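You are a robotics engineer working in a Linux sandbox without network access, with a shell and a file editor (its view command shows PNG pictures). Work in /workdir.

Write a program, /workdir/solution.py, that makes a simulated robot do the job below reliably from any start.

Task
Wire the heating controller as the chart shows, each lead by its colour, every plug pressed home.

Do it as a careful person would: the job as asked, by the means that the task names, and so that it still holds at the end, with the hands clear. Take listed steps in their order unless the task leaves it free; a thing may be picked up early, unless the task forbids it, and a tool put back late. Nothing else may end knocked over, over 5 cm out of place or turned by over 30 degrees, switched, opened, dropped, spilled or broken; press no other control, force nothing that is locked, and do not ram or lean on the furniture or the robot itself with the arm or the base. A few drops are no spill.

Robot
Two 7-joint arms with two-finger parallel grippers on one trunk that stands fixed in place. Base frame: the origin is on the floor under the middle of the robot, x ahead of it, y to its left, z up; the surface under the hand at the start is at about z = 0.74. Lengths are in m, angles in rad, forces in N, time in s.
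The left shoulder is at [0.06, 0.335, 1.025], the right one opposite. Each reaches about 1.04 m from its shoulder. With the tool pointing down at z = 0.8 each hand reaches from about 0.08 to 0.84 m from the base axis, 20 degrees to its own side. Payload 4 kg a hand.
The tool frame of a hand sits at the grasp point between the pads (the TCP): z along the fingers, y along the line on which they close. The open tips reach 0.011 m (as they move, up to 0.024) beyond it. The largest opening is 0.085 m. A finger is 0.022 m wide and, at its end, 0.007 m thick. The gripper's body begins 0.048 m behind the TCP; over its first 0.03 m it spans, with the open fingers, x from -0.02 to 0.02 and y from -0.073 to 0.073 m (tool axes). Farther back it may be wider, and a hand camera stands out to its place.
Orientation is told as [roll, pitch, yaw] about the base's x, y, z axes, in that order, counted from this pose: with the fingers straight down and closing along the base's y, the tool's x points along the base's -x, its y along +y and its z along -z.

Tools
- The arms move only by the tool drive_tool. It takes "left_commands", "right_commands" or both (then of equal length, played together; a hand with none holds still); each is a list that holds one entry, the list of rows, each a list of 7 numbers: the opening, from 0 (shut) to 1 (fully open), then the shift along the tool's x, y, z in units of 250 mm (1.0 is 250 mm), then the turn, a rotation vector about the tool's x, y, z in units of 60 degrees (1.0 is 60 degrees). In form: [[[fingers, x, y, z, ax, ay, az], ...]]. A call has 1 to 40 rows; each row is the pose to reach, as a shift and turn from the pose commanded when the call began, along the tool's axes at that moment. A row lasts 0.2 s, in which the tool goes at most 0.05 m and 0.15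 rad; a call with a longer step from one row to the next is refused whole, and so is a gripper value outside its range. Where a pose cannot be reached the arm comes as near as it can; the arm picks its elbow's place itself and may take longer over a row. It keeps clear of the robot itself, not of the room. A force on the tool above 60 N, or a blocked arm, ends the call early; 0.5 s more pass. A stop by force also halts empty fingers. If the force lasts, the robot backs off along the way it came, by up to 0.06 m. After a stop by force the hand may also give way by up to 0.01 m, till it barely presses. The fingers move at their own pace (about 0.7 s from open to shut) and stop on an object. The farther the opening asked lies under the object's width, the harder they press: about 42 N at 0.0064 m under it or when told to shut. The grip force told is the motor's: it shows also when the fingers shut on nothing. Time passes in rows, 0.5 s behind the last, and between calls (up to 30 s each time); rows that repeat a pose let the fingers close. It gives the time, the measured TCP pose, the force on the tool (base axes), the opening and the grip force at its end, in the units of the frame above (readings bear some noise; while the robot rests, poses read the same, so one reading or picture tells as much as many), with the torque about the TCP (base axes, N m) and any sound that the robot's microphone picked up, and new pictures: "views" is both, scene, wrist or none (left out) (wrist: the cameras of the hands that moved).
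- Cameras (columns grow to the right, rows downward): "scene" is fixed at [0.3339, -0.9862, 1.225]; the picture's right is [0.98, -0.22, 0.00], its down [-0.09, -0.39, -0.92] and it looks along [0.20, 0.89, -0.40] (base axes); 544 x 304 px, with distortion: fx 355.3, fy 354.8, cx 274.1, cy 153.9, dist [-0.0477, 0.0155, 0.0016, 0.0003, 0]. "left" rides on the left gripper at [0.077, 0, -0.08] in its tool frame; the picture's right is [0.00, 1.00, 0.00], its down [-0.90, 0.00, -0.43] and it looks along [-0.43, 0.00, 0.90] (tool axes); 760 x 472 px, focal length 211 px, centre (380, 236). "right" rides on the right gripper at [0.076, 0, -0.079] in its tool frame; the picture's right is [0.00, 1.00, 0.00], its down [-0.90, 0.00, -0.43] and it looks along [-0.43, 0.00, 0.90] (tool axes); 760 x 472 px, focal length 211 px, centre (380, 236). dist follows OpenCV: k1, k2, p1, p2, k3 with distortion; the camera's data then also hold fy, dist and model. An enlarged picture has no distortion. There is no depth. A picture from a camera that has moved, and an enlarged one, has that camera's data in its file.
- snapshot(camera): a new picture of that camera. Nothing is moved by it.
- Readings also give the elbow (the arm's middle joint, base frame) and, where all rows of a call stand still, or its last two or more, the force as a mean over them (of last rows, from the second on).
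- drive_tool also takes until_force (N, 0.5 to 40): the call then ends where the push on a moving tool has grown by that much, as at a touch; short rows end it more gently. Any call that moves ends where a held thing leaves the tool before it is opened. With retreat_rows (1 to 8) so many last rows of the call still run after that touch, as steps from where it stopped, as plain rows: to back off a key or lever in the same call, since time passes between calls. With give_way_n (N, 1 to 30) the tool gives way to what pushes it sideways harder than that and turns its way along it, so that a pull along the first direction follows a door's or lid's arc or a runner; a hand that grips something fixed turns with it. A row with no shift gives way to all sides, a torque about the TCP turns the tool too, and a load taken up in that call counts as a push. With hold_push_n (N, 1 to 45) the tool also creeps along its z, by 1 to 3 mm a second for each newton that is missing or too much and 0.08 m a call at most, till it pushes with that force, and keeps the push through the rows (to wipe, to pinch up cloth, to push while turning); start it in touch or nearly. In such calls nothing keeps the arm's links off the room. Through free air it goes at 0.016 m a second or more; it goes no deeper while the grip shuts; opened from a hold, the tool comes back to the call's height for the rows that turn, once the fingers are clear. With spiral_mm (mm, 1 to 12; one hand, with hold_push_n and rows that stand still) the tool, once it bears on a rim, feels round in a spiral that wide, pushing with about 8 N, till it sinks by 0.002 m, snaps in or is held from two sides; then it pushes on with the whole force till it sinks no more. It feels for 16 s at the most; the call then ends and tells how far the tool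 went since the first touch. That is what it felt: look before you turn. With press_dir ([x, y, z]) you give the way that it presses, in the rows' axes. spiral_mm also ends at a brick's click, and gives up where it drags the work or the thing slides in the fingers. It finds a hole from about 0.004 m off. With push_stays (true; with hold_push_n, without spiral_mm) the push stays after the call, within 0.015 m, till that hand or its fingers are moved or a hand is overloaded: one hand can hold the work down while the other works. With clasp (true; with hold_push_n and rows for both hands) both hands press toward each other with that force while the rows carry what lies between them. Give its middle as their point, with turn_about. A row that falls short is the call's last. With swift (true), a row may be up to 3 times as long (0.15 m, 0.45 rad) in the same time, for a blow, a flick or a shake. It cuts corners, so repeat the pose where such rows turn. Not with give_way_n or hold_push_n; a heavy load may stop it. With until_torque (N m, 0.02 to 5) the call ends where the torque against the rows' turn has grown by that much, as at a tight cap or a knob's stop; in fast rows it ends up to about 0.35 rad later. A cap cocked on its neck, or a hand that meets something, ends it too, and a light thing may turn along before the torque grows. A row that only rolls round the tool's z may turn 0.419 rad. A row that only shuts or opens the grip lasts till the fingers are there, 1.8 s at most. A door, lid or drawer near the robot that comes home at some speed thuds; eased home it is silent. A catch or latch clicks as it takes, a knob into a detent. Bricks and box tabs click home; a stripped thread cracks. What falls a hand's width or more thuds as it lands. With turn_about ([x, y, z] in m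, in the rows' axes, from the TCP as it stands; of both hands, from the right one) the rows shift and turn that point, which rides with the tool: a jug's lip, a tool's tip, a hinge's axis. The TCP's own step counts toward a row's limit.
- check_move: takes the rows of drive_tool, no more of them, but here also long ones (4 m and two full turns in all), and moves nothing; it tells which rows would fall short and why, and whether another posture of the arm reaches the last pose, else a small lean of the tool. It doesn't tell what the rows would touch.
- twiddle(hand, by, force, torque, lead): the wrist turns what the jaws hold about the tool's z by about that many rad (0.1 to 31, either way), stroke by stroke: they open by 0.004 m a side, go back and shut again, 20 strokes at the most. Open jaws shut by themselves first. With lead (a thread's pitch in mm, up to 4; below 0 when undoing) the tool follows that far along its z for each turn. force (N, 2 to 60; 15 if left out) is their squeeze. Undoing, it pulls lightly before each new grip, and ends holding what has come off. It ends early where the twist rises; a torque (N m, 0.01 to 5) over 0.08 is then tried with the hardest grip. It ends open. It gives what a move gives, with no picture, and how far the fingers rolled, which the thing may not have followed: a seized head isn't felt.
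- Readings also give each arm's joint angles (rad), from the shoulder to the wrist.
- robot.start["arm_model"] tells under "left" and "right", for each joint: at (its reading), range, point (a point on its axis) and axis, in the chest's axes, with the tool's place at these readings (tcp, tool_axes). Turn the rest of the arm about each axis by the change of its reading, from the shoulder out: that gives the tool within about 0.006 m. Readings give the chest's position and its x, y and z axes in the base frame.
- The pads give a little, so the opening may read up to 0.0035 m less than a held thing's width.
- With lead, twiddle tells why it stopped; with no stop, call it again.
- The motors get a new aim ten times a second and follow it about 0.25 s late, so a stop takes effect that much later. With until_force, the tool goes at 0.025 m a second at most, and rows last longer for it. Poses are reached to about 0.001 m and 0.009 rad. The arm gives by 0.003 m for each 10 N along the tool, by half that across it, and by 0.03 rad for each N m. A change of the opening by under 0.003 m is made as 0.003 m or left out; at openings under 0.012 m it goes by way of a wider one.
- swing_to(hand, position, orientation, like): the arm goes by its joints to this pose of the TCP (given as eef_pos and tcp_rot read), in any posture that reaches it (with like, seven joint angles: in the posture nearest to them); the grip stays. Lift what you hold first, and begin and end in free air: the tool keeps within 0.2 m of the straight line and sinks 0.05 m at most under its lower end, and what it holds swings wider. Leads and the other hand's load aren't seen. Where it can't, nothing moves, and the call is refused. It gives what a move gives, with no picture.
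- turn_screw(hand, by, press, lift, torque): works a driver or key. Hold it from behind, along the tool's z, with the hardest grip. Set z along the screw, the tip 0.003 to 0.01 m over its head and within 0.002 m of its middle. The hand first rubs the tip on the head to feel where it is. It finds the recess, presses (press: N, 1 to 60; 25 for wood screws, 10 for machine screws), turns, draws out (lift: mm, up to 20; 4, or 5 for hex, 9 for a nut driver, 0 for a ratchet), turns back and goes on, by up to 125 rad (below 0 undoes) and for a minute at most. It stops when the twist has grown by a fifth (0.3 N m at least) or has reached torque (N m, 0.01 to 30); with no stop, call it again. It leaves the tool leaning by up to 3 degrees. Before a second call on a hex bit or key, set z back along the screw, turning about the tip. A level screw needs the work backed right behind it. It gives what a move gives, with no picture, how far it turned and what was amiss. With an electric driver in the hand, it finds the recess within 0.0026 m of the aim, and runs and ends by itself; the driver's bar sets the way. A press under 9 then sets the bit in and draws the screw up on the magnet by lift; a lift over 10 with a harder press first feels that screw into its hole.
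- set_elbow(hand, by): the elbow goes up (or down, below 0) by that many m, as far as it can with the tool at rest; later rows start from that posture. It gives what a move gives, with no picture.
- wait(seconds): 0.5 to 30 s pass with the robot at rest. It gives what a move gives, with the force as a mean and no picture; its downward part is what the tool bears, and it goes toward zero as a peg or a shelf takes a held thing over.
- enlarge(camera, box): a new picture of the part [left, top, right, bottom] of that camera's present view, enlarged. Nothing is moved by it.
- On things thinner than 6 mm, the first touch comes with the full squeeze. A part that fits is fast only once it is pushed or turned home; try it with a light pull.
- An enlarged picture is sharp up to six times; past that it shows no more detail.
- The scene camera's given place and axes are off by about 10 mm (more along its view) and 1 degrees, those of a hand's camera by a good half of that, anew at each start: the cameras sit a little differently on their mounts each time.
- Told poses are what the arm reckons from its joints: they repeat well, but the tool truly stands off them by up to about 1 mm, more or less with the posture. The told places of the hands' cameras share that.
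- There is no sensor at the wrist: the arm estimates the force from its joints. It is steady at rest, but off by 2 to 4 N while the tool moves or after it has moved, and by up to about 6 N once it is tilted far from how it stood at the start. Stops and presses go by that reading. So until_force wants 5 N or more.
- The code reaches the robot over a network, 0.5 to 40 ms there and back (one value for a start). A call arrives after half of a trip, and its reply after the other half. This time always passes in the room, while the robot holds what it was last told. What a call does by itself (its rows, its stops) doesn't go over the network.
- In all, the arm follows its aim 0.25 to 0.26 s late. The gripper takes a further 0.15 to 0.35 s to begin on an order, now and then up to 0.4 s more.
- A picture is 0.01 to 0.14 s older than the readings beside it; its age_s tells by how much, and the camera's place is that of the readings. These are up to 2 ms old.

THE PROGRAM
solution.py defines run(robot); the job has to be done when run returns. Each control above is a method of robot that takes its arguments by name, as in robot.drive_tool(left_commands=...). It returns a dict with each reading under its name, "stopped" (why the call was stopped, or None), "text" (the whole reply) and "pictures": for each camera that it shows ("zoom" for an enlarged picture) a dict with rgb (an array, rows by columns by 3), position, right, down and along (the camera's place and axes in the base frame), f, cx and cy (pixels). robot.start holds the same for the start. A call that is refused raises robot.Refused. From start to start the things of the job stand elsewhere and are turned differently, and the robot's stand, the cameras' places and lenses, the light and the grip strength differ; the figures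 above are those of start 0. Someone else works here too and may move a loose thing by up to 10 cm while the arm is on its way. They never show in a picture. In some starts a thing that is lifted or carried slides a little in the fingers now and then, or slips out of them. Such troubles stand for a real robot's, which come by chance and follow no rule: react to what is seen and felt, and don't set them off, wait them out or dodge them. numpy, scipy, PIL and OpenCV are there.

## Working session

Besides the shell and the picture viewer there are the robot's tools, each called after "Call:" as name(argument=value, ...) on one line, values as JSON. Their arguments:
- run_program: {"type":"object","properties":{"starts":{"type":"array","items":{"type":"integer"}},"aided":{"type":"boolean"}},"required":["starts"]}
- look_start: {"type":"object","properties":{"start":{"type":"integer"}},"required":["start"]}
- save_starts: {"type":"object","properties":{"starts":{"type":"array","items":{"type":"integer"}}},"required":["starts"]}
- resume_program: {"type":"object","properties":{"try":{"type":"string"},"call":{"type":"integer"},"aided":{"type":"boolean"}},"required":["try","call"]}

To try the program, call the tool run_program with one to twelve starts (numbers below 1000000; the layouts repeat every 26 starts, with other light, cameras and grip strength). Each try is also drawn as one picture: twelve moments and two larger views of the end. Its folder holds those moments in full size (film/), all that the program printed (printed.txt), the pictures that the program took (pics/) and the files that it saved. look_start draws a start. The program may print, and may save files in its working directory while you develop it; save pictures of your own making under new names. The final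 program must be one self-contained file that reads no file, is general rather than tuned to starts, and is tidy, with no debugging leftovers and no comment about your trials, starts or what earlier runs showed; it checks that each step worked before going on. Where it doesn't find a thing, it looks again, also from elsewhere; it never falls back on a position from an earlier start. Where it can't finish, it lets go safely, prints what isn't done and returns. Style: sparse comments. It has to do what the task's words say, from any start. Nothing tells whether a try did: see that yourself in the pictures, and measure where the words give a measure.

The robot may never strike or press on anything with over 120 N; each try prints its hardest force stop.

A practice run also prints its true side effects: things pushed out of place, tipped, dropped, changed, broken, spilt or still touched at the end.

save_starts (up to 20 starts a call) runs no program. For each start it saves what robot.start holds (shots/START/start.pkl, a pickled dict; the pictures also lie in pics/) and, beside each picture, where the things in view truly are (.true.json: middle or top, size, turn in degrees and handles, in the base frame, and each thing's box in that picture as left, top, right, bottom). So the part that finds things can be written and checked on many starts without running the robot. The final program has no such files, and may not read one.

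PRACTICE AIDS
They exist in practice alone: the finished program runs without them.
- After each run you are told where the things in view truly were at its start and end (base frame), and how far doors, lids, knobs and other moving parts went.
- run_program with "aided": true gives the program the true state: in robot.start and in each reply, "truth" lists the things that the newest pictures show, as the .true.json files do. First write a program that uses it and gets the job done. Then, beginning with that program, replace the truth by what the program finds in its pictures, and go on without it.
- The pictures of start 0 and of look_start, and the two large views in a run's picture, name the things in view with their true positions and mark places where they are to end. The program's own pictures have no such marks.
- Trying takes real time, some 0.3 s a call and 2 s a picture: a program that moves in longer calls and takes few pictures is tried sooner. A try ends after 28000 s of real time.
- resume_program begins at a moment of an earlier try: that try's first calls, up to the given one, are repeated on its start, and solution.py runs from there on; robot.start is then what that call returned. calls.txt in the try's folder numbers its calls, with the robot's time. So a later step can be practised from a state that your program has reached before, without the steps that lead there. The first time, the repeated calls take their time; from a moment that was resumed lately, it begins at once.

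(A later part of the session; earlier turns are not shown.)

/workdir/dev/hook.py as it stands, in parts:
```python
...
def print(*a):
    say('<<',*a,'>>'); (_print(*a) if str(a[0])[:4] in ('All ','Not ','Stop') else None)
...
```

Call:
run_program(starts=[200008,200035,200062,200089,200116,200143,200170,200197,200224,200251,200278,200305])

```text
start 200008: the program ran to its end; ended at 598 s after 367 calls; force stops 0; side effects: none; picture: runs/051_start200008/film.png
truly, at the start (base frame, m): red lead middle [0.369, 0.166, 0.743]; red lead plug middle [0.503, 0.195, 0.747], turned -95.0 degrees; red lead plug middle [0.497, 0.116, 0.747], turned -95.0 degrees; blue lead middle [0.364, 0.309, 0.743]; blue lead plug middle [0.501, 0.31, 0.747], turned -106.0 degrees; blue lead plug middle [0.478, 0.234, 0.747], turned -106.0 degrees; yellow lead middle [0.413, -0.053, 0.743]; yellow lead plug middle [0.547, -0.022, 0.747], turned -94.0 degrees; yellow lead plug middle [0.542, -0.101, 0.747], turned -94.0 degrees; green lead middle [0.427, -0.266, 0.744]; green lead plug middle [0.565, -0.258, 0.747], turned -99.0 degrees; green lead plug middle [0.543, -0.336, 0.747], turned -101.0 degrees; white lead middle [0.422, -0.251, 0.743]; white lead plug middle [0.545, -0.22, 0.747], turned -94.0 degrees; white lead plug middle [0.56, -0.299, 0.747], turned -99.0 degrees; black lead middle [0.36, -0.372, 0.743]
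truly, at the end (base frame, m): red lead middle [0.505, 0.139, 0.756]; red lead plug middle [0.611, 0.295, 0.774], turned -90.0 degrees; red lead plug middle [0.611, -0.015, 0.774], turned -90.0 degrees; blue lead middle [0.497, 0.054, 0.756]; blue lead plug middle [0.611, 0.19, 0.774], turned -90.0 degrees; blue lead plug middle [0.611, -0.083, 0.774], turned -91.0 degrees; yellow lead middle [0.491, -0.034, 0.754]; yellow lead plug middle [0.611, 0.085, 0.774], turned -90.0 degrees; yellow lead plug middle [0.611, -0.151, 0.774], turned -90.0 degrees; green lead middle [0.491, -0.164, 0.756]; green lead plug middle [0.611, -0.049, 0.774], turned -90.0 degrees; green lead plug middle [0.611, -0.285, 0.774], turned -90.0 degrees; white lead middle [0.498, -0.259, 0.757]; white lead plug middle [0.611, -0.117, 0.774], turned -90.0 degrees; white lead plug middle [0.611, -0.39, 0.774], turned -90.0 degrees; black lead middle [0.505, -0.34, 0.755]
red plug, heating pump: the plug is under a cord
white plug, room thermostat: its cord runs under another lead
green plug, study valve: its cord runs under another lead
red plug, port 1: its cord runs under another lead
red plug, heating pump: its cord runs under another lead
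All twelve plugs are home.

start 200035: the program ran to its end; ended at 550 s after 335 calls; force stops 0; side effects: none; picture: runs/051_start200035/film.png
truly, at the start (base frame, m): red lead middle [0.394, 0.204, 0.743]; red lead plug middle [0.505, 0.283, 0.747], turned -72.0 degrees; red lead plug middle [0.531, 0.207, 0.747], turned -75.0 degrees; blue lead middle [0.473, 0.437, 0.743]; blue lead plug middle [0.61, 0.44, 0.747], turned -106.0 degrees; blue lead plug middle [0.588, 0.363, 0.747], turned -106.0 degrees; yellow lead middle [0.501, 0.205, 0.744]; yellow lead plug middle [0.633, 0.243, 0.747], turned -91.0 degrees; yellow lead plug middle [0.632, 0.163, 0.747], turned -91.0 degrees; green lead middle [0.458, -0.178, 0.743]; green lead plug middle [0.584, -0.124, 0.747], turned -84.0 degrees; green lead plug middle [0.593, -0.203, 0.747], turned -84.0 degrees; white lead middle [0.477, 0.099, 0.743]; white lead plug middle [0.616, 0.114, 0.747], turned -101.0 degrees; white lead plug middle [0.596, 0.036, 0.747], turned -104.0 degrees; black lead middle [0.332, -0.346, 0.741]
truly, at the end (base frame, m): red lead middle [0.558, 0.296, 0.756]; red lead plug middle [0.661, 0.445, 0.774], turned -90.0 degrees; red lead plug middle [0.661, 0.135, 0.774], turned -90.0 degrees; blue lead middle [0.547, 0.204, 0.756]; blue lead plug middle [0.661, 0.34, 0.774], turned -89.0 degrees; blue lead plug middle [0.661, 0.067, 0.774], turned -90.0 degrees; yellow lead middle [0.541, 0.119, 0.755]; yellow lead plug middle [0.661, 0.235, 0.774], turned -90.0 degrees; yellow lead plug middle [0.661, -0.001, 0.774], turned -90.0 degrees; green lead middle [0.543, -0.01, 0.756]; green lead plug middle [0.661, 0.101, 0.774], turned -90.0 degrees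; green lead plug middle [0.661, -0.135, 0.774], turned -90.0 degrees; white lead middle [0.547, -0.102, 0.755]; white lead plug middle [0.661, 0.033, 0.774], turned -90.0 degrees; white lead plug middle [0.661, -0.24, 0.774], turned -90.0 degrees; black lead middle [0.555, -0.19, 0.756]
green plug, port 2: its cord runs under another lead
red plug, heating pump: its cord runs under another lead
green plug, port 2: its cord runs under another lead
All twelve plugs are home.

start 200062: the program ran to its end; ended at 515 s after 339 calls; force stops 0; side effects: none; picture: runs/051_start200062/film.png
truly, at the start (base frame, m): red lead middle [0.41, 0.072, 0.743]; red lead plug middle [0.54, 0.116, 0.747], turned -89.0 degrees; red lead plug middle [0.542, 0.036, 0.747], turned -89.0 degrees; blue lead middle [0.346, 0.288, 0.743]; blue lead plug middle [0.483, 0.275, 0.747], turned -112.0 degrees; blue lead plug middle [0.452, 0.201, 0.747], turned -112.0 degrees; yellow lead middle [0.376, -0.177, 0.744]; yellow lead plug middle [0.511, -0.148, 0.747], turned -95.0 degrees; yellow lead plug middle [0.504, -0.228, 0.747], turned -95.0 degrees; green lead middle [0.413, -0.392, 0.743]; green lead plug middle [0.534, -0.32, 0.747], turned -74.0 degrees; green lead plug middle [0.547, -0.399, 0.747], turned -78.0 degrees; white lead middle [0.449, -0.213, 0.743]; white lead plug middle [0.581, -0.177, 0.747], turned -91.0 degrees; white lead plug middle [0.58, -0.257, 0.747], turned -91.0 degrees; black lead middle [0.351, -0.516, 0.743]
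truly, at the end (base frame, m): red lead middle [0.506, 0.089, 0.755]; red lead plug middle [0.611, 0.245, 0.774], turned -90.0 degrees; red lead plug middle [0.611, -0.065, 0.774], turned -90.0 degrees; blue lead middle [0.496, 0.004, 0.757]; blue lead plug middle [0.611, 0.14, 0.774], turned -90.0 degrees; blue lead plug middle [0.611, -0.133, 0.774], turned -90.0 degrees; yellow lead middle [0.491, -0.083, 0.754]; yellow lead plug middle [0.611, 0.035, 0.774], turned -90.0 degrees; yellow lead plug middle [0.611, -0.201, 0.774], turned -90.0 degrees; green lead middle [0.494, -0.233, 0.754]; green lead plug middle [0.611, -0.099, 0.774], turned -89.0 degrees; green lead plug middle [0.611, -0.335, 0.774], turned -90.0 degrees; white lead middle [0.501, -0.291, 0.757]; white lead plug middle [0.611, -0.167, 0.774], turned -89.0 degrees; white lead plug middle [0.611, -0.44, 0.774], turned -90.0 degrees; black lead middle [0.505, -0.389, 0.755]
white plug, port 4: the fingers met something beside the plug
All twelve plugs are home.

start 200089: the program ran to its end; ended at 528 s after 348 calls; force stops 0; side effects: none; picture: runs/051_start200089/film.png
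truly, at the start (base frame, m): red lead middle [0.443, 0.08, 0.743]; red lead plug middle [0.537, 0.18, 0.747], turned -61.0 degrees; red lead plug middle [0.576, 0.11, 0.748], turned -61.0 degrees; blue lead middle [0.515, 0.264, 0.743]; blue lead plug middle [0.653, 0.258, 0.747], turned -109.0 degrees; blue lead plug middle [0.626, 0.182, 0.747], turned -109.0 degrees; yellow lead middle [0.511, 0.044, 0.744]; yellow lead plug middle [0.647, 0.067, 0.747], turned -98.0 degrees; yellow lead plug middle [0.636, -0.012, 0.747], turned -98.0 degrees; green lead middle [0.443, -0.206, 0.744]; green lead plug middle [0.563, -0.131, 0.747], turned -74.0 degrees; green lead plug middle [0.576, -0.21, 0.747], turned -72.0 degrees; white lead middle [0.516, -0.13, 0.743]; white lead plug middle [0.67, -0.122, 0.747], turned -104.0 degrees; white lead plug middle [0.615, -0.192, 0.747], turned -88.0 degrees; black lead middle [0.41, -0.325, 0.743]
truly, at the end (base frame, m): red lead middle [0.606, 0.188, 0.757]; red lead plug middle [0.711, 0.345, 0.774], turned -90.0 degrees; red lead plug middle [0.711, 0.035, 0.774], turned -90.0 degrees; blue lead middle [0.597, 0.103, 0.757]; blue lead plug middle [0.711, 0.24, 0.774], turned -90.0 degrees; blue lead plug middle [0.711, -0.033, 0.774], turned -90.0 degrees; yellow lead middle [0.592, 0.024, 0.755]; yellow lead plug middle [0.711, 0.135, 0.774], turned -90.0 degrees; yellow lead plug middle [0.711, -0.101, 0.774], turned -90.0 degrees; green lead middle [0.591, -0.122, 0.755]; green lead plug middle [0.711, 0.001, 0.774], turned -89.0 degrees; green lead plug middle [0.711, -0.235, 0.774], turned -90.0 degrees; white lead middle [0.597, -0.202, 0.755]; white lead plug middle [0.711, -0.067, 0.774], turned -90.0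 degrees; white lead plug middle [0.711, -0.34, 0.774], turned -91.0 degrees; black lead middle [0.605, -0.29, 0.757]
red plug, port 1: its cord runs under another lead
yellow plug, tank sensor: the plug slipped out of the fingers
red plug, port 1: its cord runs under another lead
red plug, port 1: its cord runs under another lead
All twelve plugs are home.

start 200116: the program ran to its end; ended at 523 s after 330 calls; force stops 0; side effects: none; picture: runs/051_start200116/film.png
truly, at the start (base frame, m): red lead middle [0.421, 0.074, 0.743]; red lead plug middle [0.539, 0.143, 0.747], turned -77.0 degrees; red lead plug middle [0.558, 0.065, 0.747], turned -77.0 degrees; blue lead middle [0.509, 0.244, 0.743]; blue lead plug middle [0.614, 0.332, 0.747], turned -67.0 degrees; blue lead plug middle [0.645, 0.258, 0.747], turned -67.0 degrees; yellow lead middle [0.442, -0.151, 0.744]; yellow lead plug middle [0.57, -0.104, 0.747], turned -84.0 degrees; yellow lead plug middle [0.577, -0.182, 0.747], turned -88.0 degrees; green lead middle [0.442, -0.276, 0.744]; green lead plug middle [0.579, -0.267, 0.747], turned -103.0 degrees; green lead plug middle [0.561, -0.345, 0.748], turned -102.0 degrees; white lead middle [0.541, -0.109, 0.743]; white lead plug middle [0.654, -0.038, 0.747], turned -75.0 degrees; white lead plug middle [0.678, -0.103, 0.747], turned -72.0 degrees; black lead middle [0.502, -0.372, 0.743]
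truly, at the end (base frame, m): red lead middle [0.606, 0.139, 0.754]; red lead plug middle [0.711, 0.295, 0.774], turned -90.0 degrees; red lead plug middle [0.711, -0.015, 0.774], turned -90.0 degrees; blue lead middle [0.597, 0.054, 0.756]; blue lead plug middle [0.711, 0.19, 0.774], turned -90.0 degrees; blue lead plug middle [0.711, -0.083, 0.774], turned -90.0 degrees; yellow lead middle [0.618, -0.078, 0.759]; yellow lead plug middle [0.71, 0.084, 0.774], turned -87.0 degrees; yellow lead plug middle [0.711, -0.151, 0.774], turned -90.0 degrees; green lead middle [0.591, -0.168, 0.755]; green lead plug middle [0.711, -0.049, 0.774], turned -90.0 degrees; green lead plug middle [0.71, -0.285, 0.774], turned -90.0 degrees; white lead middle [0.626, -0.21, 0.762]; white lead plug middle [0.711, -0.117, 0.774], turned -90.0 degrees; white lead plug middle [0.711, -0.39, 0.774], turned -92.0 degrees; black lead middle [0.605, -0.34, 0.755]
green plug, port 2: the plug is under a cord
black plug, port 6: the plug is under a cord
All twelve plugs are home.

start 200143: the program ran to its end; ended at 468 s after 309 calls; force stops 0; side effects: none; picture: runs/051_start200143/film.png
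truly, at the start (base frame, m): red lead middle [0.502, 0.202, 0.743]; red lead plug middle [0.639, 0.194, 0.747], turned -110.0 degrees; red lead plug middle [0.611, 0.119, 0.747], turned -109.0 degrees; blue lead middle [0.452, 0.242, 0.744]; blue lead plug middle [0.58, 0.27, 0.747], turned -94.0 degrees; blue lead plug middle [0.586, 0.192, 0.747], turned -100.0 degrees; yellow lead middle [0.497, -0.019, 0.743]; yellow lead plug middle [0.622, 0.038, 0.747], turned -83.0 degrees; yellow lead plug middle [0.632, -0.042, 0.747], turned -83.0 degrees; green lead middle [0.527, -0.343, 0.743]; green lead plug middle [0.641, -0.267, 0.747], turned -72.0 degrees; green lead plug middle [0.665, -0.344, 0.747], turned -72.0 degrees; white lead middle [0.529, -0.149, 0.743]; white lead plug middle [0.65, -0.084, 0.747], turned -78.0 degrees; white lead plug middle [0.666, -0.162, 0.747], turned -78.0 degrees; black lead middle [0.509, -0.454, 0.743]
truly, at the end (base frame, m): red lead middle [0.605, 0.139, 0.757]; red lead plug middle [0.711, 0.295, 0.774], turned -90.0 degrees; red lead plug middle [0.711, -0.015, 0.774], turned -90.0 degrees; blue lead middle [0.597, 0.056, 0.755]; blue lead plug middle [0.711, 0.19, 0.774], turned -90.0 degrees; blue lead plug middle [0.711, -0.083, 0.774], turned -90.0 degrees; yellow lead middle [0.591, -0.033, 0.755]; yellow lead plug middle [0.711, 0.085, 0.774], turned -90.0 degrees; yellow lead plug middle [0.711, -0.151, 0.774], turned -90.0 degrees; green lead middle [0.609, -0.198, 0.759]; green lead plug middle [0.711, -0.05, 0.774], turned -89.0 degrees; green lead plug middle [0.711, -0.285, 0.774], turned -90.0 degrees; white lead middle [0.597, -0.254, 0.756]; white lead plug middle [0.711, -0.117, 0.774], turned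 -90.0 degrees; white lead plug middle [0.711, -0.39, 0.774], turned -90.0 degrees; black lead middle [0.615, -0.318, 0.759]
green plug, study valve: the plug is under a cord
All twelve plugs are home.

start 200170: the program ran to its end; ended at 460 s after 290 calls; force stops 0; side effects: none; picture: runs/051_start200170/film.png
truly, at the start (base frame, m): red lead middle [0.464, 0.22, 0.744]; red lead plug middle [0.603, 0.241, 0.747], turned -98.0 degrees; red lead plug middle [0.585, 0.163, 0.747], turned -102.0 degrees; blue lead middle [0.42, 0.321, 0.743]; blue lead plug middle [0.517, 0.416, 0.747], turned -60.0 degrees; blue lead plug middle [0.556, 0.347, 0.747], turned -63.0 degrees; yellow lead middle [0.464, -0.024, 0.744]; yellow lead plug middle [0.599, 0.006, 0.747], turned -95.0 degrees; yellow lead plug middle [0.591, -0.074, 0.747], turned -95.0 degrees; green lead middle [0.382, -0.195, 0.743]; green lead plug middle [0.518, -0.179, 0.747], turned -100.0 degrees; green lead plug middle [0.504, -0.258, 0.747], turned -100.0 degrees; white lead middle [0.408, -0.064, 0.743]; white lead plug middle [0.542, -0.036, 0.747], turned -95.0 degrees; white lead plug middle [0.535, -0.116, 0.747], turned -95.0 degrees; black lead middle [0.406, -0.446, 0.743]
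truly, at the end (base frame, m): red lead middle [0.556, 0.24, 0.755]; red lead plug middle [0.661, 0.395, 0.774], turned -90.0 degrees; red lead plug middle [0.661, 0.085, 0.774], turned -91.0 degrees; blue lead middle [0.547, 0.151, 0.757]; blue lead plug middle [0.661, 0.29, 0.774], turned -90.0 degrees; blue lead plug middle [0.661, 0.017, 0.774], turned -90.0 degrees; yellow lead middle [0.541, 0.069, 0.755]; yellow lead plug middle [0.661, 0.185, 0.774], turned -89.0 degrees; yellow lead plug middle [0.661, -0.051, 0.774], turned -91.0 degrees; green lead middle [0.541, -0.064, 0.756]; green lead plug middle [0.661, 0.051, 0.774], turned -90.0 degrees; green lead plug middle [0.661, -0.185, 0.774], turned -90.0 degrees; white lead middle [0.547, -0.152, 0.754]; white lead plug middle [0.661, -0.017, 0.774], turned -90.0 degrees; white lead plug middle [0.661, -0.29, 0.774], turned -90.0 degrees; black lead middle [0.555, -0.24, 0.757]
All twelve plugs are home.

start 200197: the program ran to its end; ended at 535 s after 350 calls; force stops 0; side effects: none; picture: runs/051_start200197/film.png
truly, at the start (base frame, m): red lead middle [0.496, 0.105, 0.743]; red lead plug middle [0.625, 0.151, 0.747], turned -87.0 degrees; red lead plug middle [0.628, 0.071, 0.747], turned -87.0 degrees; blue lead middle [0.414, 0.276, 0.743]; blue lead plug middle [0.538, 0.336, 0.747], turned -81.0 degrees; blue lead plug middle [0.55, 0.257, 0.747], turned -81.0 degrees; yellow lead middle [0.451, -0.032, 0.743]; yellow lead plug middle [0.58, -0.001, 0.747], turned -88.0 degrees; yellow lead plug middle [0.584, -0.081, 0.747], turned -88.0 degrees; green lead middle [0.469, -0.325, 0.743]; green lead plug middle [0.592, -0.265, 0.747], turned -81.0 degrees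; green lead plug middle [0.605, -0.344, 0.747], turned -81.0 degrees; white lead middle [0.41, -0.177, 0.743]; white lead plug middle [0.519, -0.093, 0.747], turned -69.0 degrees; white lead plug middle [0.547, -0.168, 0.747], turned -69.0 degrees; black lead middle [0.388, -0.493, 0.743]
truly, at the end (base frame, m): red lead middle [0.556, 0.137, 0.755]; red lead plug middle [0.661, 0.295, 0.774], turned -90.0 degrees; red lead plug middle [0.661, -0.015, 0.774], turned -90.0 degrees; blue lead middle [0.59, 0.038, 0.771]; blue lead plug middle [0.661, 0.19, 0.774], turned -90.0 degrees; blue lead plug middle [0.661, -0.083, 0.774], turned -90.0 degrees; yellow lead middle [0.541, -0.029, 0.753]; yellow lead plug middle [0.661, 0.085, 0.774], turned -89.0 degrees; yellow lead plug middle [0.661, -0.151, 0.774], turned -90.0 degrees; green lead middle [0.541, -0.166, 0.754]; green lead plug middle [0.661, -0.049, 0.774], turned -90.0 degrees; green lead plug middle [0.661, -0.285, 0.774], turned -90.0 degrees; white lead middle [0.548, -0.254, 0.756]; white lead plug middle [0.661, -0.117, 0.774], turned -90.0 degrees; white lead plug middle [0.661, -0.39, 0.774], turned -91.0 degrees; black lead middle [0.555, -0.34, 0.756]
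red plug, port 1: the plug is under a cord
white plug, room thermostat: its cord runs under another lead
All twelve plugs are home.

start 200224: the program ran to its end; ended at 501 s after 328 calls; force stops 0; side effects: none; picture: runs/051_start200224/film.png
truly, at the start (base frame, m): red lead middle [0.496, 0.196, 0.743]; red lead plug middle [0.629, 0.232, 0.747], turned -92.0 degrees; red lead plug middle [0.626, 0.152, 0.747], turned -92.0 degrees; blue lead middle [0.35, 0.253, 0.742]; blue lead plug middle [0.487, 0.262, 0.747], turned -103.0 degrees; blue lead plug middle [0.468, 0.184, 0.748], turned -103.0 degrees; yellow lead middle [0.487, 0.033, 0.743]; yellow lead plug middle [0.61, 0.094, 0.747], turned -81.0 degrees; yellow lead plug middle [0.622, 0.015, 0.747], turned -81.0 degrees; green lead middle [0.484, -0.347, 0.743]; green lead plug middle [0.586, -0.27, 0.747], turned -59.0 degrees; green lead plug middle [0.628, -0.338, 0.747], turned -59.0 degrees; white lead middle [0.459, -0.139, 0.743]; white lead plug middle [0.574, -0.065, 0.747], turned -74.0 degrees; white lead plug middle [0.596, -0.142, 0.747], turned -74.0 degrees; black lead middle [0.394, -0.438, 0.743]
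truly, at the end (base frame, m): red lead middle [0.555, 0.189, 0.756]; red lead plug middle [0.661, 0.345, 0.774], turned -90.0 degrees; red lead plug middle [0.661, 0.035, 0.774], turned -90.0 degrees; blue lead middle [0.547, 0.101, 0.756]; blue lead plug middle [0.661, 0.24, 0.774], turned -90.0 degrees; blue lead plug middle [0.661, -0.033, 0.774], turned -90.0 degrees; yellow lead middle [0.541, 0.014, 0.754]; yellow lead plug middle [0.661, 0.135, 0.774], turned -90.0 degrees; yellow lead plug middle [0.661, -0.101, 0.774], turned -90.0 degrees; green lead middle [0.542, -0.107, 0.756]; green lead plug middle [0.661, 0.001, 0.774], turned -90.0 degrees; green lead plug middle [0.661, -0.235, 0.774], turned -90.0 degrees; white lead middle [0.549, -0.208, 0.754]; white lead plug middle [0.661, -0.067, 0.774], turned -90.0 degrees; white lead plug middle [0.661, -0.34, 0.774], turned -90.0 degrees; black lead middle [0.555, -0.29, 0.757]
white plug, room thermostat: its cord runs under another lead
All twelve plugs are home.

start 200251: the program ran to its end; ended at 454 s after 289 calls; force stops 0; side effects: none; picture: runs/051_start200251/film.png
truly, at the start (base frame, m): red lead middle [0.384, 0.146, 0.743]; red lead plug middle [0.519, 0.126, 0.747], turned -115.0 degrees; red lead plug middle [0.485, 0.054, 0.747], turned -115.0 degrees; blue lead middle [0.395, 0.306, 0.743]; blue lead plug middle [0.532, 0.302, 0.747], turned -109.0 degrees; blue lead plug middle [0.506, 0.226, 0.747], turned -109.0 degrees; yellow lead middle [0.4, -0.133, 0.743]; yellow lead plug middle [0.517, -0.061, 0.747], turned -75.0 degrees; yellow lead plug middle [0.537, -0.139, 0.747], turned -76.0 degrees; green lead middle [0.329, -0.319, 0.744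]; green lead plug middle [0.464, -0.289, 0.748], turned -93.0 degrees; green lead plug middle [0.455, -0.372, 0.747], turned -93.0 degrees; white lead middle [0.409, -0.299, 0.743]; white lead plug middle [0.503, -0.201, 0.747], turned -61.0 degrees; white lead plug middle [0.544, -0.27, 0.747], turned -61.0 degrees; black lead middle [0.305, -0.474, 0.742]
truly, at the end (base frame, m): red lead middle [0.505, 0.09, 0.756]; red lead plug middle [0.611, 0.245, 0.774], turned -90.0 degrees; red lead plug middle [0.611, -0.065, 0.774], turned -90.0 degrees; blue lead middle [0.541, -0.003, 0.762]; blue lead plug middle [0.611, 0.14, 0.774], turned -89.0 degrees; blue lead plug middle [0.611, -0.133, 0.774], turned -90.0 degrees; yellow lead middle [0.491, -0.085, 0.755]; yellow lead plug middle [0.611, 0.035, 0.774], turned -90.0 degrees; yellow lead plug middle [0.611, -0.201, 0.774], turned -90.0 degrees; green lead middle [0.491, -0.223, 0.756]; green lead plug middle [0.611, -0.099, 0.774], turned -90.0 degrees; green lead plug middle [0.611, -0.335, 0.774], turned -90.0 degrees; white lead middle [0.497, -0.302, 0.755]; white lead plug middle [0.611, -0.167, 0.774], turned -90.0 degrees; white lead plug middle [0.611, -0.44, 0.774], turned -90.0 degrees; black lead middle [0.505, -0.39, 0.757]
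All twelve plugs are home.

start 200278: the program ran to its end; ended at 655 s after 398 calls; force stops 0; side effects: none; picture: runs/051_start200278/film.png
truly, at the start (base frame, m): red lead middle [0.4, 0.135, 0.743]; red lead plug middle [0.534, 0.108, 0.747], turned -119.0 degrees; red lead plug middle [0.496, 0.038, 0.747], turned -119.0 degrees; blue lead middle [0.393, 0.259, 0.743]; blue lead plug middle [0.53, 0.264, 0.747], turned -105.0 degrees; blue lead plug middle [0.51, 0.187, 0.747], turned -105.0 degrees; yellow lead middle [0.438, -0.127, 0.743]; yellow lead plug middle [0.521, -0.017, 0.747], turned -54.0 degrees; yellow lead plug middle [0.568, -0.082, 0.747], turned -54.0 degrees; green lead middle [0.477, -0.408, 0.745]; green lead plug middle [0.599, -0.348, 0.747], turned -82.0 degrees; green lead plug middle [0.61, -0.428, 0.747], turned -82.0 degrees; white lead middle [0.49, -0.238, 0.743]; white lead plug middle [0.6, -0.155, 0.747], turned -70.0 degrees; white lead plug middle [0.627, -0.23, 0.747], turned -70.0 degrees; black lead middle [0.356, -0.373, 0.742]
truly, at the end (base frame, m): red lead middle [0.584, 0.089, 0.765]; red lead plug middle [0.661, -0.065, 0.774], turned -90.0 degrees; red lead plug middle [0.661, 0.245, 0.774], turned -89.0 degrees; blue lead middle [0.547, 0.005, 0.756]; blue lead plug middle [0.661, 0.14, 0.774], turned -90.0 degrees; blue lead plug middle [0.66, -0.133, 0.774], turned -91.0 degrees; yellow lead middle [0.541, -0.084, 0.755]; yellow lead plug middle [0.661, 0.035, 0.774], turned -90.0 degrees; yellow lead plug middle [0.661, -0.201, 0.774], turned -90.0 degrees; green lead middle [0.542, -0.224, 0.754]; green lead plug middle [0.661, -0.099, 0.774], turned -89.0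 degrees; green lead plug middle [0.661, -0.335, 0.774], turned -90.0 degrees; white lead middle [0.547, -0.3, 0.755]; white lead plug middle [0.661, -0.167, 0.774], turned -90.0 degrees; white lead plug middle [0.661, -0.44, 0.774], turned -91.0 degrees; black lead middle [0.555, -0.388, 0.757]
black plug, outdoor sensor: another plug lies against it
black plug, port 6: its cord runs under another lead
red plug, port 1: its cord runs under another lead
red plug, port 1: the fingers met something beside the cord
red plug, port 1: its cord runs under another lead
red plug, heating pump: the fingers met something beside the plug
red plug, port 1: the fingers met something beside the plug
red plug, port 1: the cord is not where it was seen
red plug, port 1: its cord runs under another lead
All twelve plugs are home.

start 200305: the program ran to its end; ended at 574 s after 367 calls; force stops 0; side effects: none; picture: runs/051_start200305/film.png
truly, at the start (base frame, m): red lead middle [0.444, 0.168, 0.743]; red lead plug middle [0.576, 0.203, 0.747], turned -91.0 degrees; red lead plug middle [0.575, 0.123, 0.747], turned -93.0 degrees; blue lead middle [0.326, 0.249, 0.739]; blue lead plug middle [0.459, 0.279, 0.747], turned -94.0 degrees; blue lead plug middle [0.453, 0.199, 0.748], turned -94.0 degrees; yellow lead middle [0.469, 0.041, 0.743]; yellow lead plug middle [0.599, -0.002, 0.747], turned -126.0 degrees; yellow lead plug middle [0.552, -0.067, 0.747], turned -126.0 degrees; green lead middle [0.401, -0.323, 0.743]; green lead plug middle [0.532, -0.285, 0.747], turned -91.0 degrees; green lead plug middle [0.531, -0.365, 0.747], turned -91.0 degrees; white lead middle [0.439, -0.202, 0.743]; white lead plug middle [0.557, -0.133,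 0.747], turned -76.0 degrees; white lead plug middle [0.576, -0.21, 0.747], turned -76.0 degrees; black lead middle [0.444, -0.386, 0.744]
truly, at the end (base frame, m): red lead middle [0.555, 0.14, 0.756]; red lead plug middle [0.661, 0.295, 0.774], turned -90.0 degrees; red lead plug middle [0.661, -0.015, 0.774], turned -90.0 degrees; blue lead middle [0.547, 0.055, 0.756]; blue lead plug middle [0.661, 0.19, 0.774], turned -90.0 degrees; blue lead plug middle [0.661, -0.083, 0.774], turned -90.0 degrees; yellow lead middle [0.541, -0.033, 0.754]; yellow lead plug middle [0.661, 0.085, 0.774], turned -90.0 degrees; yellow lead plug middle [0.661, -0.151, 0.774], turned -90.0 degrees; green lead middle [0.541, -0.168, 0.757]; green lead plug middle [0.661, -0.049, 0.774], turned -90.0 degrees; green lead plug middle [0.661, -0.285, 0.774], turned -90.0 degrees; white lead middle [0.547, -0.252, 0.754]; white lead plug middle [0.661, -0.117, 0.774], turned -90.0 degrees; white lead plug middle [0.661, -0.39, 0.774], turned -90.0 degrees; black lead middle [0.555, -0.34, 0.757]
green plug, study valve: its cord runs under another lead
green plug, port 2: its cord runs under another lead
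black plug, port 6: its cord runs under another lead
black plug, port 6: the plug is under a cord
All twelve plugs are home.
```

```bash
cd /workdir && python3 - <<'EOF'
import json,glob,os,cv2,numpy as np
ims=[]
for d in ('runs/051_start200062','runs/051_start200278'):
    L=[l.split() for l in open(d+'/calls.txt')]
    pics=sorted(glob.glob(d+'/pics/*_zoom.png'),key=lambda p:int(os.path.basename(p).split('_')[0]))
    idx=[i for i,l in enumerate(L) if l[3]=='enlarge']
    assert len(idx)==len(pics)
    for i,p in zip(idx,pics):
        z=json.load(open(p[:-3]+'json'))['f']/211
        n=0
        while i+1+n<len(L) and L[i+1+n][3]=='drive_tool': n+=1
        if 4<z<5 and n==4:
            im=cv2.resize(cv2.imread(p),(380,236)); cv2.putText(im,d[-6:]+' t='+L[i][1],(5,20),0,0.6,(0,255,255),1); ims.append(im)
print(len(ims)); cv2.imwrite('tmp/a.png',np.hstack(ims[:4]))
EOF
```

```text
3
```

View /workdir/tmp/a.png

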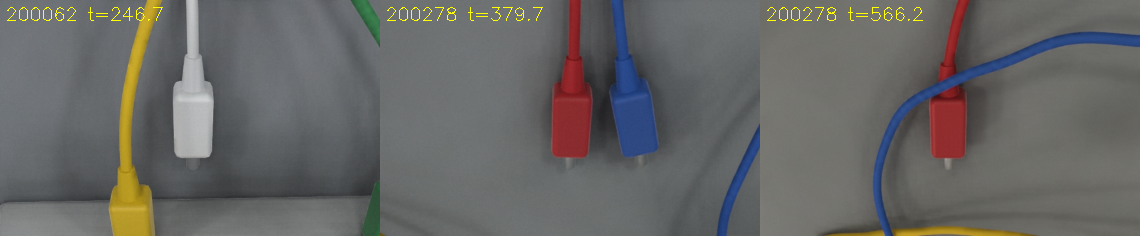

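Call:
run_program(starts=[200332,200359,200386,200413,200440,200467,200494])

```text
start 200332: the program ran to its end; ended at 514 s after 324 calls; force stops 0; side effects: none; picture: runs/052_start200332/film.png
truly, at the start (base frame, m): red lead middle [0.473, 0.248, 0.743]; red lead plug middle [0.609, 0.267, 0.747], turned -99.0 degrees; red lead plug middle [0.596, 0.188, 0.747], turned -99.0 degrees; blue lead middle [0.402, 0.459, 0.743]; blue lead plug middle [0.529, 0.409, 0.747], turned -128.0 degrees; blue lead plug middle [0.48, 0.346, 0.747], turned -128.0 degrees; yellow lead middle [0.474, 0.059, 0.743]; yellow lead plug middle [0.603, 0.104, 0.747], turned -88.0 degrees; yellow lead plug middle [0.606, 0.024, 0.747], turned -88.0 degrees; green lead middle [0.471, -0.184, 0.743]; green lead plug middle [0.608, -0.178, 0.747], turned -105.0 degrees; green lead plug middle [0.588, -0.256, 0.747], turned -105.0 degrees; white lead middle [0.4, -0.056, 0.743]; white lead plug middle [0.533, -0.02, 0.747], turned -92.0 degrees; white lead plug middle [0.53, -0.1, 0.747], turned -92.0 degrees; black lead middle [0.495, -0.421, 0.743]
truly, at the end (base frame, m): red lead middle [0.556, 0.24, 0.755]; red lead plug middle [0.661, 0.395, 0.774], turned -90.0 degrees; red lead plug middle [0.661, 0.085, 0.774], turned -90.0 degrees; blue lead middle [0.547, 0.154, 0.756]; blue lead plug middle [0.661, 0.29, 0.774], turned -90.0 degrees; blue lead plug middle [0.661, 0.017, 0.774], turned -90.0 degrees; yellow lead middle [0.542, 0.073, 0.756]; yellow lead plug middle [0.661, 0.185, 0.774], turned -90.0 degrees; yellow lead plug middle [0.66, -0.05, 0.774], turned -92.0 degrees; green lead middle [0.541, -0.067, 0.755]; green lead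 plug middle [0.661, 0.051, 0.774], turned -90.0 degrees; green lead plug middle [0.661, -0.185, 0.774], turned -90.0 degrees; white lead middle [0.548, -0.154, 0.756]; white lead plug middle [0.661, -0.017, 0.774], turned -90.0 degrees; white lead plug middle [0.661, -0.29, 0.774], turned -90.0 degrees; black lead middle [0.555, -0.239, 0.756]
yellow plug, tank sensor: the plug is under a cord
white plug, room thermostat: its cord runs under another lead
All twelve plugs are home.

start 200359: the program ran to its end; ended at 554 s after 370 calls; force stops 0; side effects: none; picture: runs/052_start200359/film.png
truly, at the start (base frame, m): red lead middle [0.398, -0.022, 0.742]; red lead plug middle [0.517, 0.049, 0.747], turned -77.0 degrees; red lead plug middle [0.534, -0.029, 0.748], turned -78.0 degrees; blue lead middle [0.386, 0.169, 0.741]; blue lead plug middle [0.518, 0.203, 0.747], turned -93.0 degrees; blue lead plug middle [0.515, 0.123, 0.747], turned -93.0 degrees; yellow lead middle [0.452, -0.074, 0.744]; yellow lead plug middle [0.59, -0.085, 0.747], turned -112.0 degrees; yellow lead plug middle [0.557, -0.161, 0.747], turned -111.0 degrees; green lead middle [0.508, -0.335, 0.743]; green lead plug middle [0.618, -0.253, 0.747], turned -70.0 degrees; green lead plug middle [0.645, -0.328, 0.747], turned -70.0 degrees; white lead middle [0.522, -0.148, 0.743]; white lead plug middle [0.657, -0.129, 0.747], turned -99.0 degrees; white lead plug middle [0.645, -0.208, 0.747], turned -99.0 degrees; black lead middle [0.54, -0.53, 0.743]
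truly, at the end (base frame, m): red lead middle [0.606, 0.136, 0.756]; red lead plug middle [0.711, 0.295, 0.774], turned -90.0 degrees; red lead plug middle [0.711, -0.015, 0.774], turned -90.0 degrees; blue lead middle [0.597, 0.057, 0.757]; blue lead plug middle [0.711, 0.19, 0.774], turned -90.0 degrees; blue lead plug middle [0.711, -0.083, 0.774], turned -90.0 degrees; yellow lead middle [0.592, -0.041, 0.756]; yellow lead plug middle [0.711, 0.085, 0.774], turned -90.0 degrees; yellow lead plug middle [0.711, -0.151, 0.774], turned -90.0 degrees; green lead middle [0.591, -0.172, 0.755]; green lead plug middle [0.711, -0.049, 0.774], turned -90.0 degrees; green lead plug middle [0.711, -0.285, 0.774], turned -90.0 degrees; white lead middle [0.598, -0.25, 0.755]; white lead plug middle [0.711, -0.117, 0.774], turned -90.0 degrees; white lead plug middle [0.711, -0.39, 0.774], turned -90.0 degrees; black lead middle [0.605, -0.34, 0.757]
yellow plug, tank sensor: its cord runs under another lead
blue plug, port 3: its cord runs under another lead
All twelve plugs are home.

start 200386: the program ran to its end; ended at 579 s after 357 calls; force stops 0; side effects: none; picture: runs/052_start200386/film.png
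truly, at the start (base frame, m): red lead middle [0.471, 0.121, 0.744]; red lead plug middle [0.606, 0.101, 0.747], turned -116.0 degrees; red lead plug middle [0.57, 0.024, 0.749], turned -119.0 degrees; blue lead middle [0.528, 0.12, 0.745]; blue lead plug middle [0.616, 0.226, 0.747], turned -57.0 degrees; blue lead plug middle [0.659, 0.158, 0.747], turned -60.0 degrees; yellow lead middle [0.546, 0.007, 0.744]; yellow lead plug middle [0.682, 0.023, 0.747], turned -100.0 degrees; yellow lead plug middle [0.668, -0.056, 0.747], turned -100.0 degrees; green lead middle [0.448, -0.362, 0.744]; green lead plug middle [0.572, -0.329, 0.747], turned -95.0 degrees; green lead plug middle [0.585, -0.409, 0.747], turned -96.0 degrees; white lead middle [0.482, -0.261, 0.744]; white lead plug middle [0.606, -0.189, 0.747], turned -76.0 degrees; white lead plug middle [0.611, -0.268, 0.747], turned -73.0 degrees; black lead middle [0.47, -0.511, 0.743]
truly, at the end (base frame, m): red lead middle [0.61, 0.075, 0.755]; red lead plug middle [0.711, 0.244, 0.774], turned -89.0 degrees; red lead plug middle [0.711, -0.065, 0.774], turned -90.0 degrees; blue lead middle [0.606, 0.023, 0.757]; blue lead plug middle [0.711, 0.14, 0.774], turned -90.0 degrees; blue lead plug middle [0.71, -0.133, 0.775], turned -90.0 degrees; yellow lead middle [0.593, -0.092, 0.757]; yellow lead plug middle [0.711, 0.035, 0.774], turned -90.0 degrees; yellow lead plug middle [0.711, -0.201, 0.774], turned -91.0 degrees; green lead middle [0.596, -0.236, 0.753]; green lead plug middle [0.711, -0.1, 0.774], turned -89.0 degrees; green lead plug middle [0.711, -0.335, 0.774], turned -89.0 degrees; white lead middle [0.599, -0.292, 0.757]; white lead plug middle [0.711, -0.167, 0.774], turned -90.0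 degrees; white lead plug middle [0.711, -0.44, 0.774], turned -90.0 degrees; black lead middle [0.605, -0.39, 0.757]
white plug, port 4: its cord runs under another lead
blue plug, port 3: no hand can take the plug where it lies
blue plug, port 3: the plug is under a cord
blue plug, port 3: the plug is under a cord
All twelve plugs are home.

start 200413: the program ran to its end; ended at 567 s after 363 calls; force stops 0; side effects: none; picture: runs/052_start200413/film.png
truly, at the start (base frame, m): red lead middle [0.325, 0.167, 0.743]; red lead plug middle [0.437, 0.214, 0.747], turned -92.0 degrees; red lead plug middle [0.471, 0.136, 0.747], turned -98.0 degrees; blue lead middle [0.299, 0.295, 0.742]; blue lead plug middle [0.442, 0.334, 0.747], turned -87.0 degrees; blue lead plug middle [0.417, 0.259, 0.747], turned -85.0 degrees; yellow lead middle [0.401, 0.043, 0.743]; yellow lead plug middle [0.537, 0.028, 0.747], turned -113.0 degrees; yellow lead plug middle [0.506, -0.045, 0.747], turned -113.0 degrees; green lead middle [0.314, -0.12, 0.743]; green lead plug middle [0.451, -0.118, 0.747], turned -106.0 degrees; green lead plug middle [0.429, -0.195, 0.747], turned -106.0 degrees; white lead middle [0.393, -0.131, 0.743]; white lead plug middle [0.526, -0.116, 0.747], turned -96.0 degrees; white lead plug middle [0.517, -0.195, 0.747], turned -96.0 degrees; black lead middle [0.443, -0.396, 0.743]
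truly, at the end (base frame, m): red lead middle [0.505, 0.191, 0.757]; red lead plug middle [0.611, 0.345, 0.774], turned -90.0 degrees; red lead plug middle [0.611, 0.035, 0.774], turned -90.0 degrees; blue lead middle [0.497, 0.105, 0.756]; blue lead plug middle [0.611, 0.24, 0.774], turned -90.0 degrees; blue lead plug middle [0.611, -0.033, 0.774], turned -90.0 degrees; yellow lead middle [0.491, 0.019, 0.755]; yellow lead plug middle [0.611, 0.135, 0.774], turned -90.0 degrees; yellow lead plug middle [0.611, -0.1, 0.774], turned -92.0 degrees; green lead middle [0.491, -0.115, 0.754]; green lead plug middle [0.611, 0.001, 0.774], turned -90.0 degrees; green lead plug middle [0.611, -0.235, 0.774], turned -90.0 degrees; white lead middle [0.498, -0.199, 0.755]; white lead plug middle [0.611, -0.067, 0.774], turned -90.0 degrees; white lead plug middle [0.611, -0.34, 0.774], turned -90.0 degrees; black lead middle [0.505, -0.29, 0.756]
yellow plug, port 5: its cord runs under another lead
red plug, port 1: the plug slipped out of the fingers
red plug, heating pump: another plug lies against it
red plug, port 1: its cord runs under another lead
All twelve plugs are home.

start 200440: the program ran to its end; ended at 540 s after 343 calls; force stops 0; side effects: none; picture: runs/052_start200440/film.png
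truly, at the start (base frame, m): red lead middle [0.53, 0.283, 0.743]; red lead plug middle [0.653, 0.343, 0.747], turned -81.0 degrees; red lead plug middle [0.665, 0.264, 0.747], turned -81.0 degrees; blue lead middle [0.421, 0.47, 0.743]; blue lead plug middle [0.558, 0.465, 0.747], turned -109.0 degrees; blue lead plug middle [0.532, 0.389, 0.747], turned -109.0 degrees; yellow lead middle [0.476, 0.173, 0.743]; yellow lead plug middle [0.611, 0.148, 0.747], turned -117.0 degrees; yellow lead plug middle [0.574, 0.077, 0.747], turned -117.0 degrees; green lead middle [0.491, -0.071, 0.743]; green lead plug middle [0.618, -0.124, 0.747], turned -129.0 degrees; green lead plug middle [0.567, -0.186, 0.747], turned -129.0 degrees; white lead middle [0.511, 0.047, 0.743]; white lead plug middle [0.65, 0.018, 0.747], turned -126.0 degrees; white lead plug middle [0.602, -0.046, 0.747], turned -126.0 degrees; black lead middle [0.42, -0.277, 0.743]
truly, at the end (base frame, m): red lead middle [0.605, 0.29, 0.756]; red lead plug middle [0.711, 0.444, 0.774], turned -88.0 degrees; red lead plug middle [0.711, 0.135, 0.774], turned -91.0 degrees; blue lead middle [0.597, 0.205, 0.756]; blue lead plug middle [0.711, 0.34, 0.774], turned -90.0 degrees; blue lead plug middle [0.71, 0.067, 0.775], turned -90.0 degrees; yellow lead middle [0.591, 0.116, 0.755]; yellow lead plug middle [0.711, 0.235, 0.774], turned -90.0 degrees; yellow lead plug middle [0.711, -0.001, 0.774], turned -90.0 degrees; green lead middle [0.596, -0.003, 0.76]; green lead plug middle [0.71, 0.101, 0.775], turned -177.0 degrees; green lead plug middle [0.711, -0.135, 0.774], turned -91.0 degrees; white lead middle [0.597, -0.108, 0.755]; white lead plug middle [0.711, 0.033, 0.774], turned -90.0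 degrees; white lead plug middle [0.711, -0.24, 0.774], turned -91.0 degrees; black lead middle [0.605, -0.189, 0.757]
green plug, port 2: its cord runs under another lead
blue plug, port 3: its cord runs under another lead
green plug, port 2: its cord runs under another lead
green plug, port 2: the plug is not to be seen
green plug, port 2: the cord is not where it was seen
All twelve plugs are home.

start 200467: the program ran to its end; ended at 535 s after 323 calls; force stops 0; side effects: none; picture: runs/052_start200467/film.png
truly, at the start (base frame, m): red lead middle [0.325, 0.006, 0.743]; red lead plug middle [0.457, 0.044, 0.747], turned -92.0 degrees; red lead plug middle [0.456, -0.037, 0.747], turned -91.0 degrees; blue lead middle [0.358, 0.237, 0.743]; blue lead plug middle [0.492, 0.211, 0.747], turned -118.0 degrees; blue lead plug middle [0.455, 0.14, 0.747], turned -118.0 degrees; yellow lead middle [0.418, 0.043, 0.743]; yellow lead plug middle [0.553, 0.062, 0.747], turned -98.0 degrees; yellow lead plug middle [0.541, -0.017, 0.747], turned -98.0 degrees; green lead middle [0.337, -0.144, 0.744]; green lead plug middle [0.467, -0.187, 0.748], turned -127.0 degrees; green lead plug middle [0.42, -0.253, 0.747], turned -125.0 degrees; white lead middle [0.452, -0.103, 0.743]; white lead plug middle [0.585, -0.069, 0.747], turned -92.0 degrees; white lead plug middle [0.582, -0.149, 0.747], turned -92.0 degrees; black lead middle [0.311, -0.412, 0.742]
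truly, at the end (base frame, m): red lead middle [0.505, 0.14, 0.756]; red lead plug middle [0.611, 0.295, 0.774], turned -90.0 degrees; red lead plug middle [0.611, -0.015, 0.774], turned -90.0 degrees; blue lead middle [0.497, 0.055, 0.755]; blue lead plug middle [0.611, 0.19, 0.774], turned -90.0 degrees; blue lead plug middle [0.611, -0.083, 0.774], turned -90.0 degrees; yellow lead middle [0.491, -0.034, 0.755]; yellow lead plug middle [0.611, 0.085, 0.774], turned -90.0 degrees; yellow lead plug middle [0.611, -0.151, 0.774], turned -91.0 degrees; green lead middle [0.492, -0.168, 0.756]; green lead plug middle [0.611, -0.049, 0.774], turned -90.0 degrees; green lead plug middle [0.611, -0.285, 0.774], turned -90.0 degrees; white lead middle [0.497, -0.251, 0.755]; white lead plug middle [0.611, -0.117, 0.774], turned -90.0 degrees; white lead plug middle [0.611, -0.39, 0.774], turned -90.0 degrees; black lead middle [0.505, -0.34, 0.756]
green plug, port 2: its cord runs under another lead
red plug, port 1: its cord runs under another lead
All twelve plugs are home.

start 200494: the program ran to its end; ended at 561 s after 362 calls; force stops 0; side effects: none; picture: runs/052_start200494/film.png
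truly, at the start (base frame, m): red lead middle [0.448, 0.202, 0.745]; red lead plug middle [0.588, 0.251, 0.747], turned -84.0 degrees; red lead plug middle [0.568, 0.166, 0.747], turned -81.0 degrees; blue lead middle [0.532, 0.27, 0.743]; blue lead plug middle [0.672, 0.297, 0.747], turned -95.0 degrees; blue lead plug middle [0.653, 0.217, 0.747], turned -91.0 degrees; yellow lead middle [0.457, 0.111, 0.744]; yellow lead plug middle [0.58, 0.114, 0.748], turned -109.0 degrees; yellow lead plug middle [0.587, 0.039, 0.747], turned -107.0 degrees; green lead middle [0.513, -0.244, 0.743]; green lead plug middle [0.646, -0.212, 0.747], turned -93.0 degrees; green lead plug middle [0.641, -0.292, 0.747], turned -93.0 degrees; white lead middle [0.503, -0.075, 0.743]; white lead plug middle [0.64, -0.081, 0.747], turned -109.0 degrees; white lead plug middle [0.613, -0.156, 0.747], turned -109.0 degrees; black lead middle [0.511, -0.396, 0.743]
truly, at the end (base frame, m): red lead middle [0.606, 0.24, 0.756]; red lead plug middle [0.711, 0.395, 0.774], turned -90.0 degrees; red lead plug middle [0.711, 0.085, 0.774], turned -90.0 degrees; blue lead middle [0.597, 0.155, 0.755]; blue lead plug middle [0.711, 0.29, 0.774], turned -90.0 degrees; blue lead plug middle [0.711, 0.017, 0.774], turned -90.0 degrees; yellow lead middle [0.592, 0.065, 0.754]; yellow lead plug middle [0.71, 0.185, 0.775], turned -90.0 degrees; yellow lead plug middle [0.711, -0.051, 0.774], turned -90.0 degrees; green lead middle [0.592, -0.066, 0.756]; green lead plug middle [0.711, 0.051, 0.774], turned -90.0 degrees; green lead plug middle [0.711, -0.185, 0.774], turned -90.0 degrees; white lead middle [0.597, -0.152, 0.755]; white lead plug middle [0.711, -0.017, 0.774], turned -90.0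 degrees; white lead plug middle [0.711, -0.29, 0.774], turned -91.0 degrees; black lead middle [0.605, -0.239, 0.756]
green plug, port 2: the plug is under a cord
yellow plug, tank sensor: it could be taken by its front only, and was laid in the open
green plug, port 2: the plug is under a cord
green plug, port 2: its cord runs under another lead
All twelve plugs are home.
```

```bash
cd /workdir && python3 - <<'EOF'
import glob,os,cv2,numpy as np
pics=sorted(glob.glob('runs/052_start200440/pics/*_zoom.png'),key=lambda p:int(os.path.basename(p).split('_')[0]))[-12:]
cv2.imwrite('tmp/a.png',np.hstack([cv2.resize(cv2.imread(p),(570,354)) for p in pics[5:7]]))
EOF
```

```text
(no output)
```

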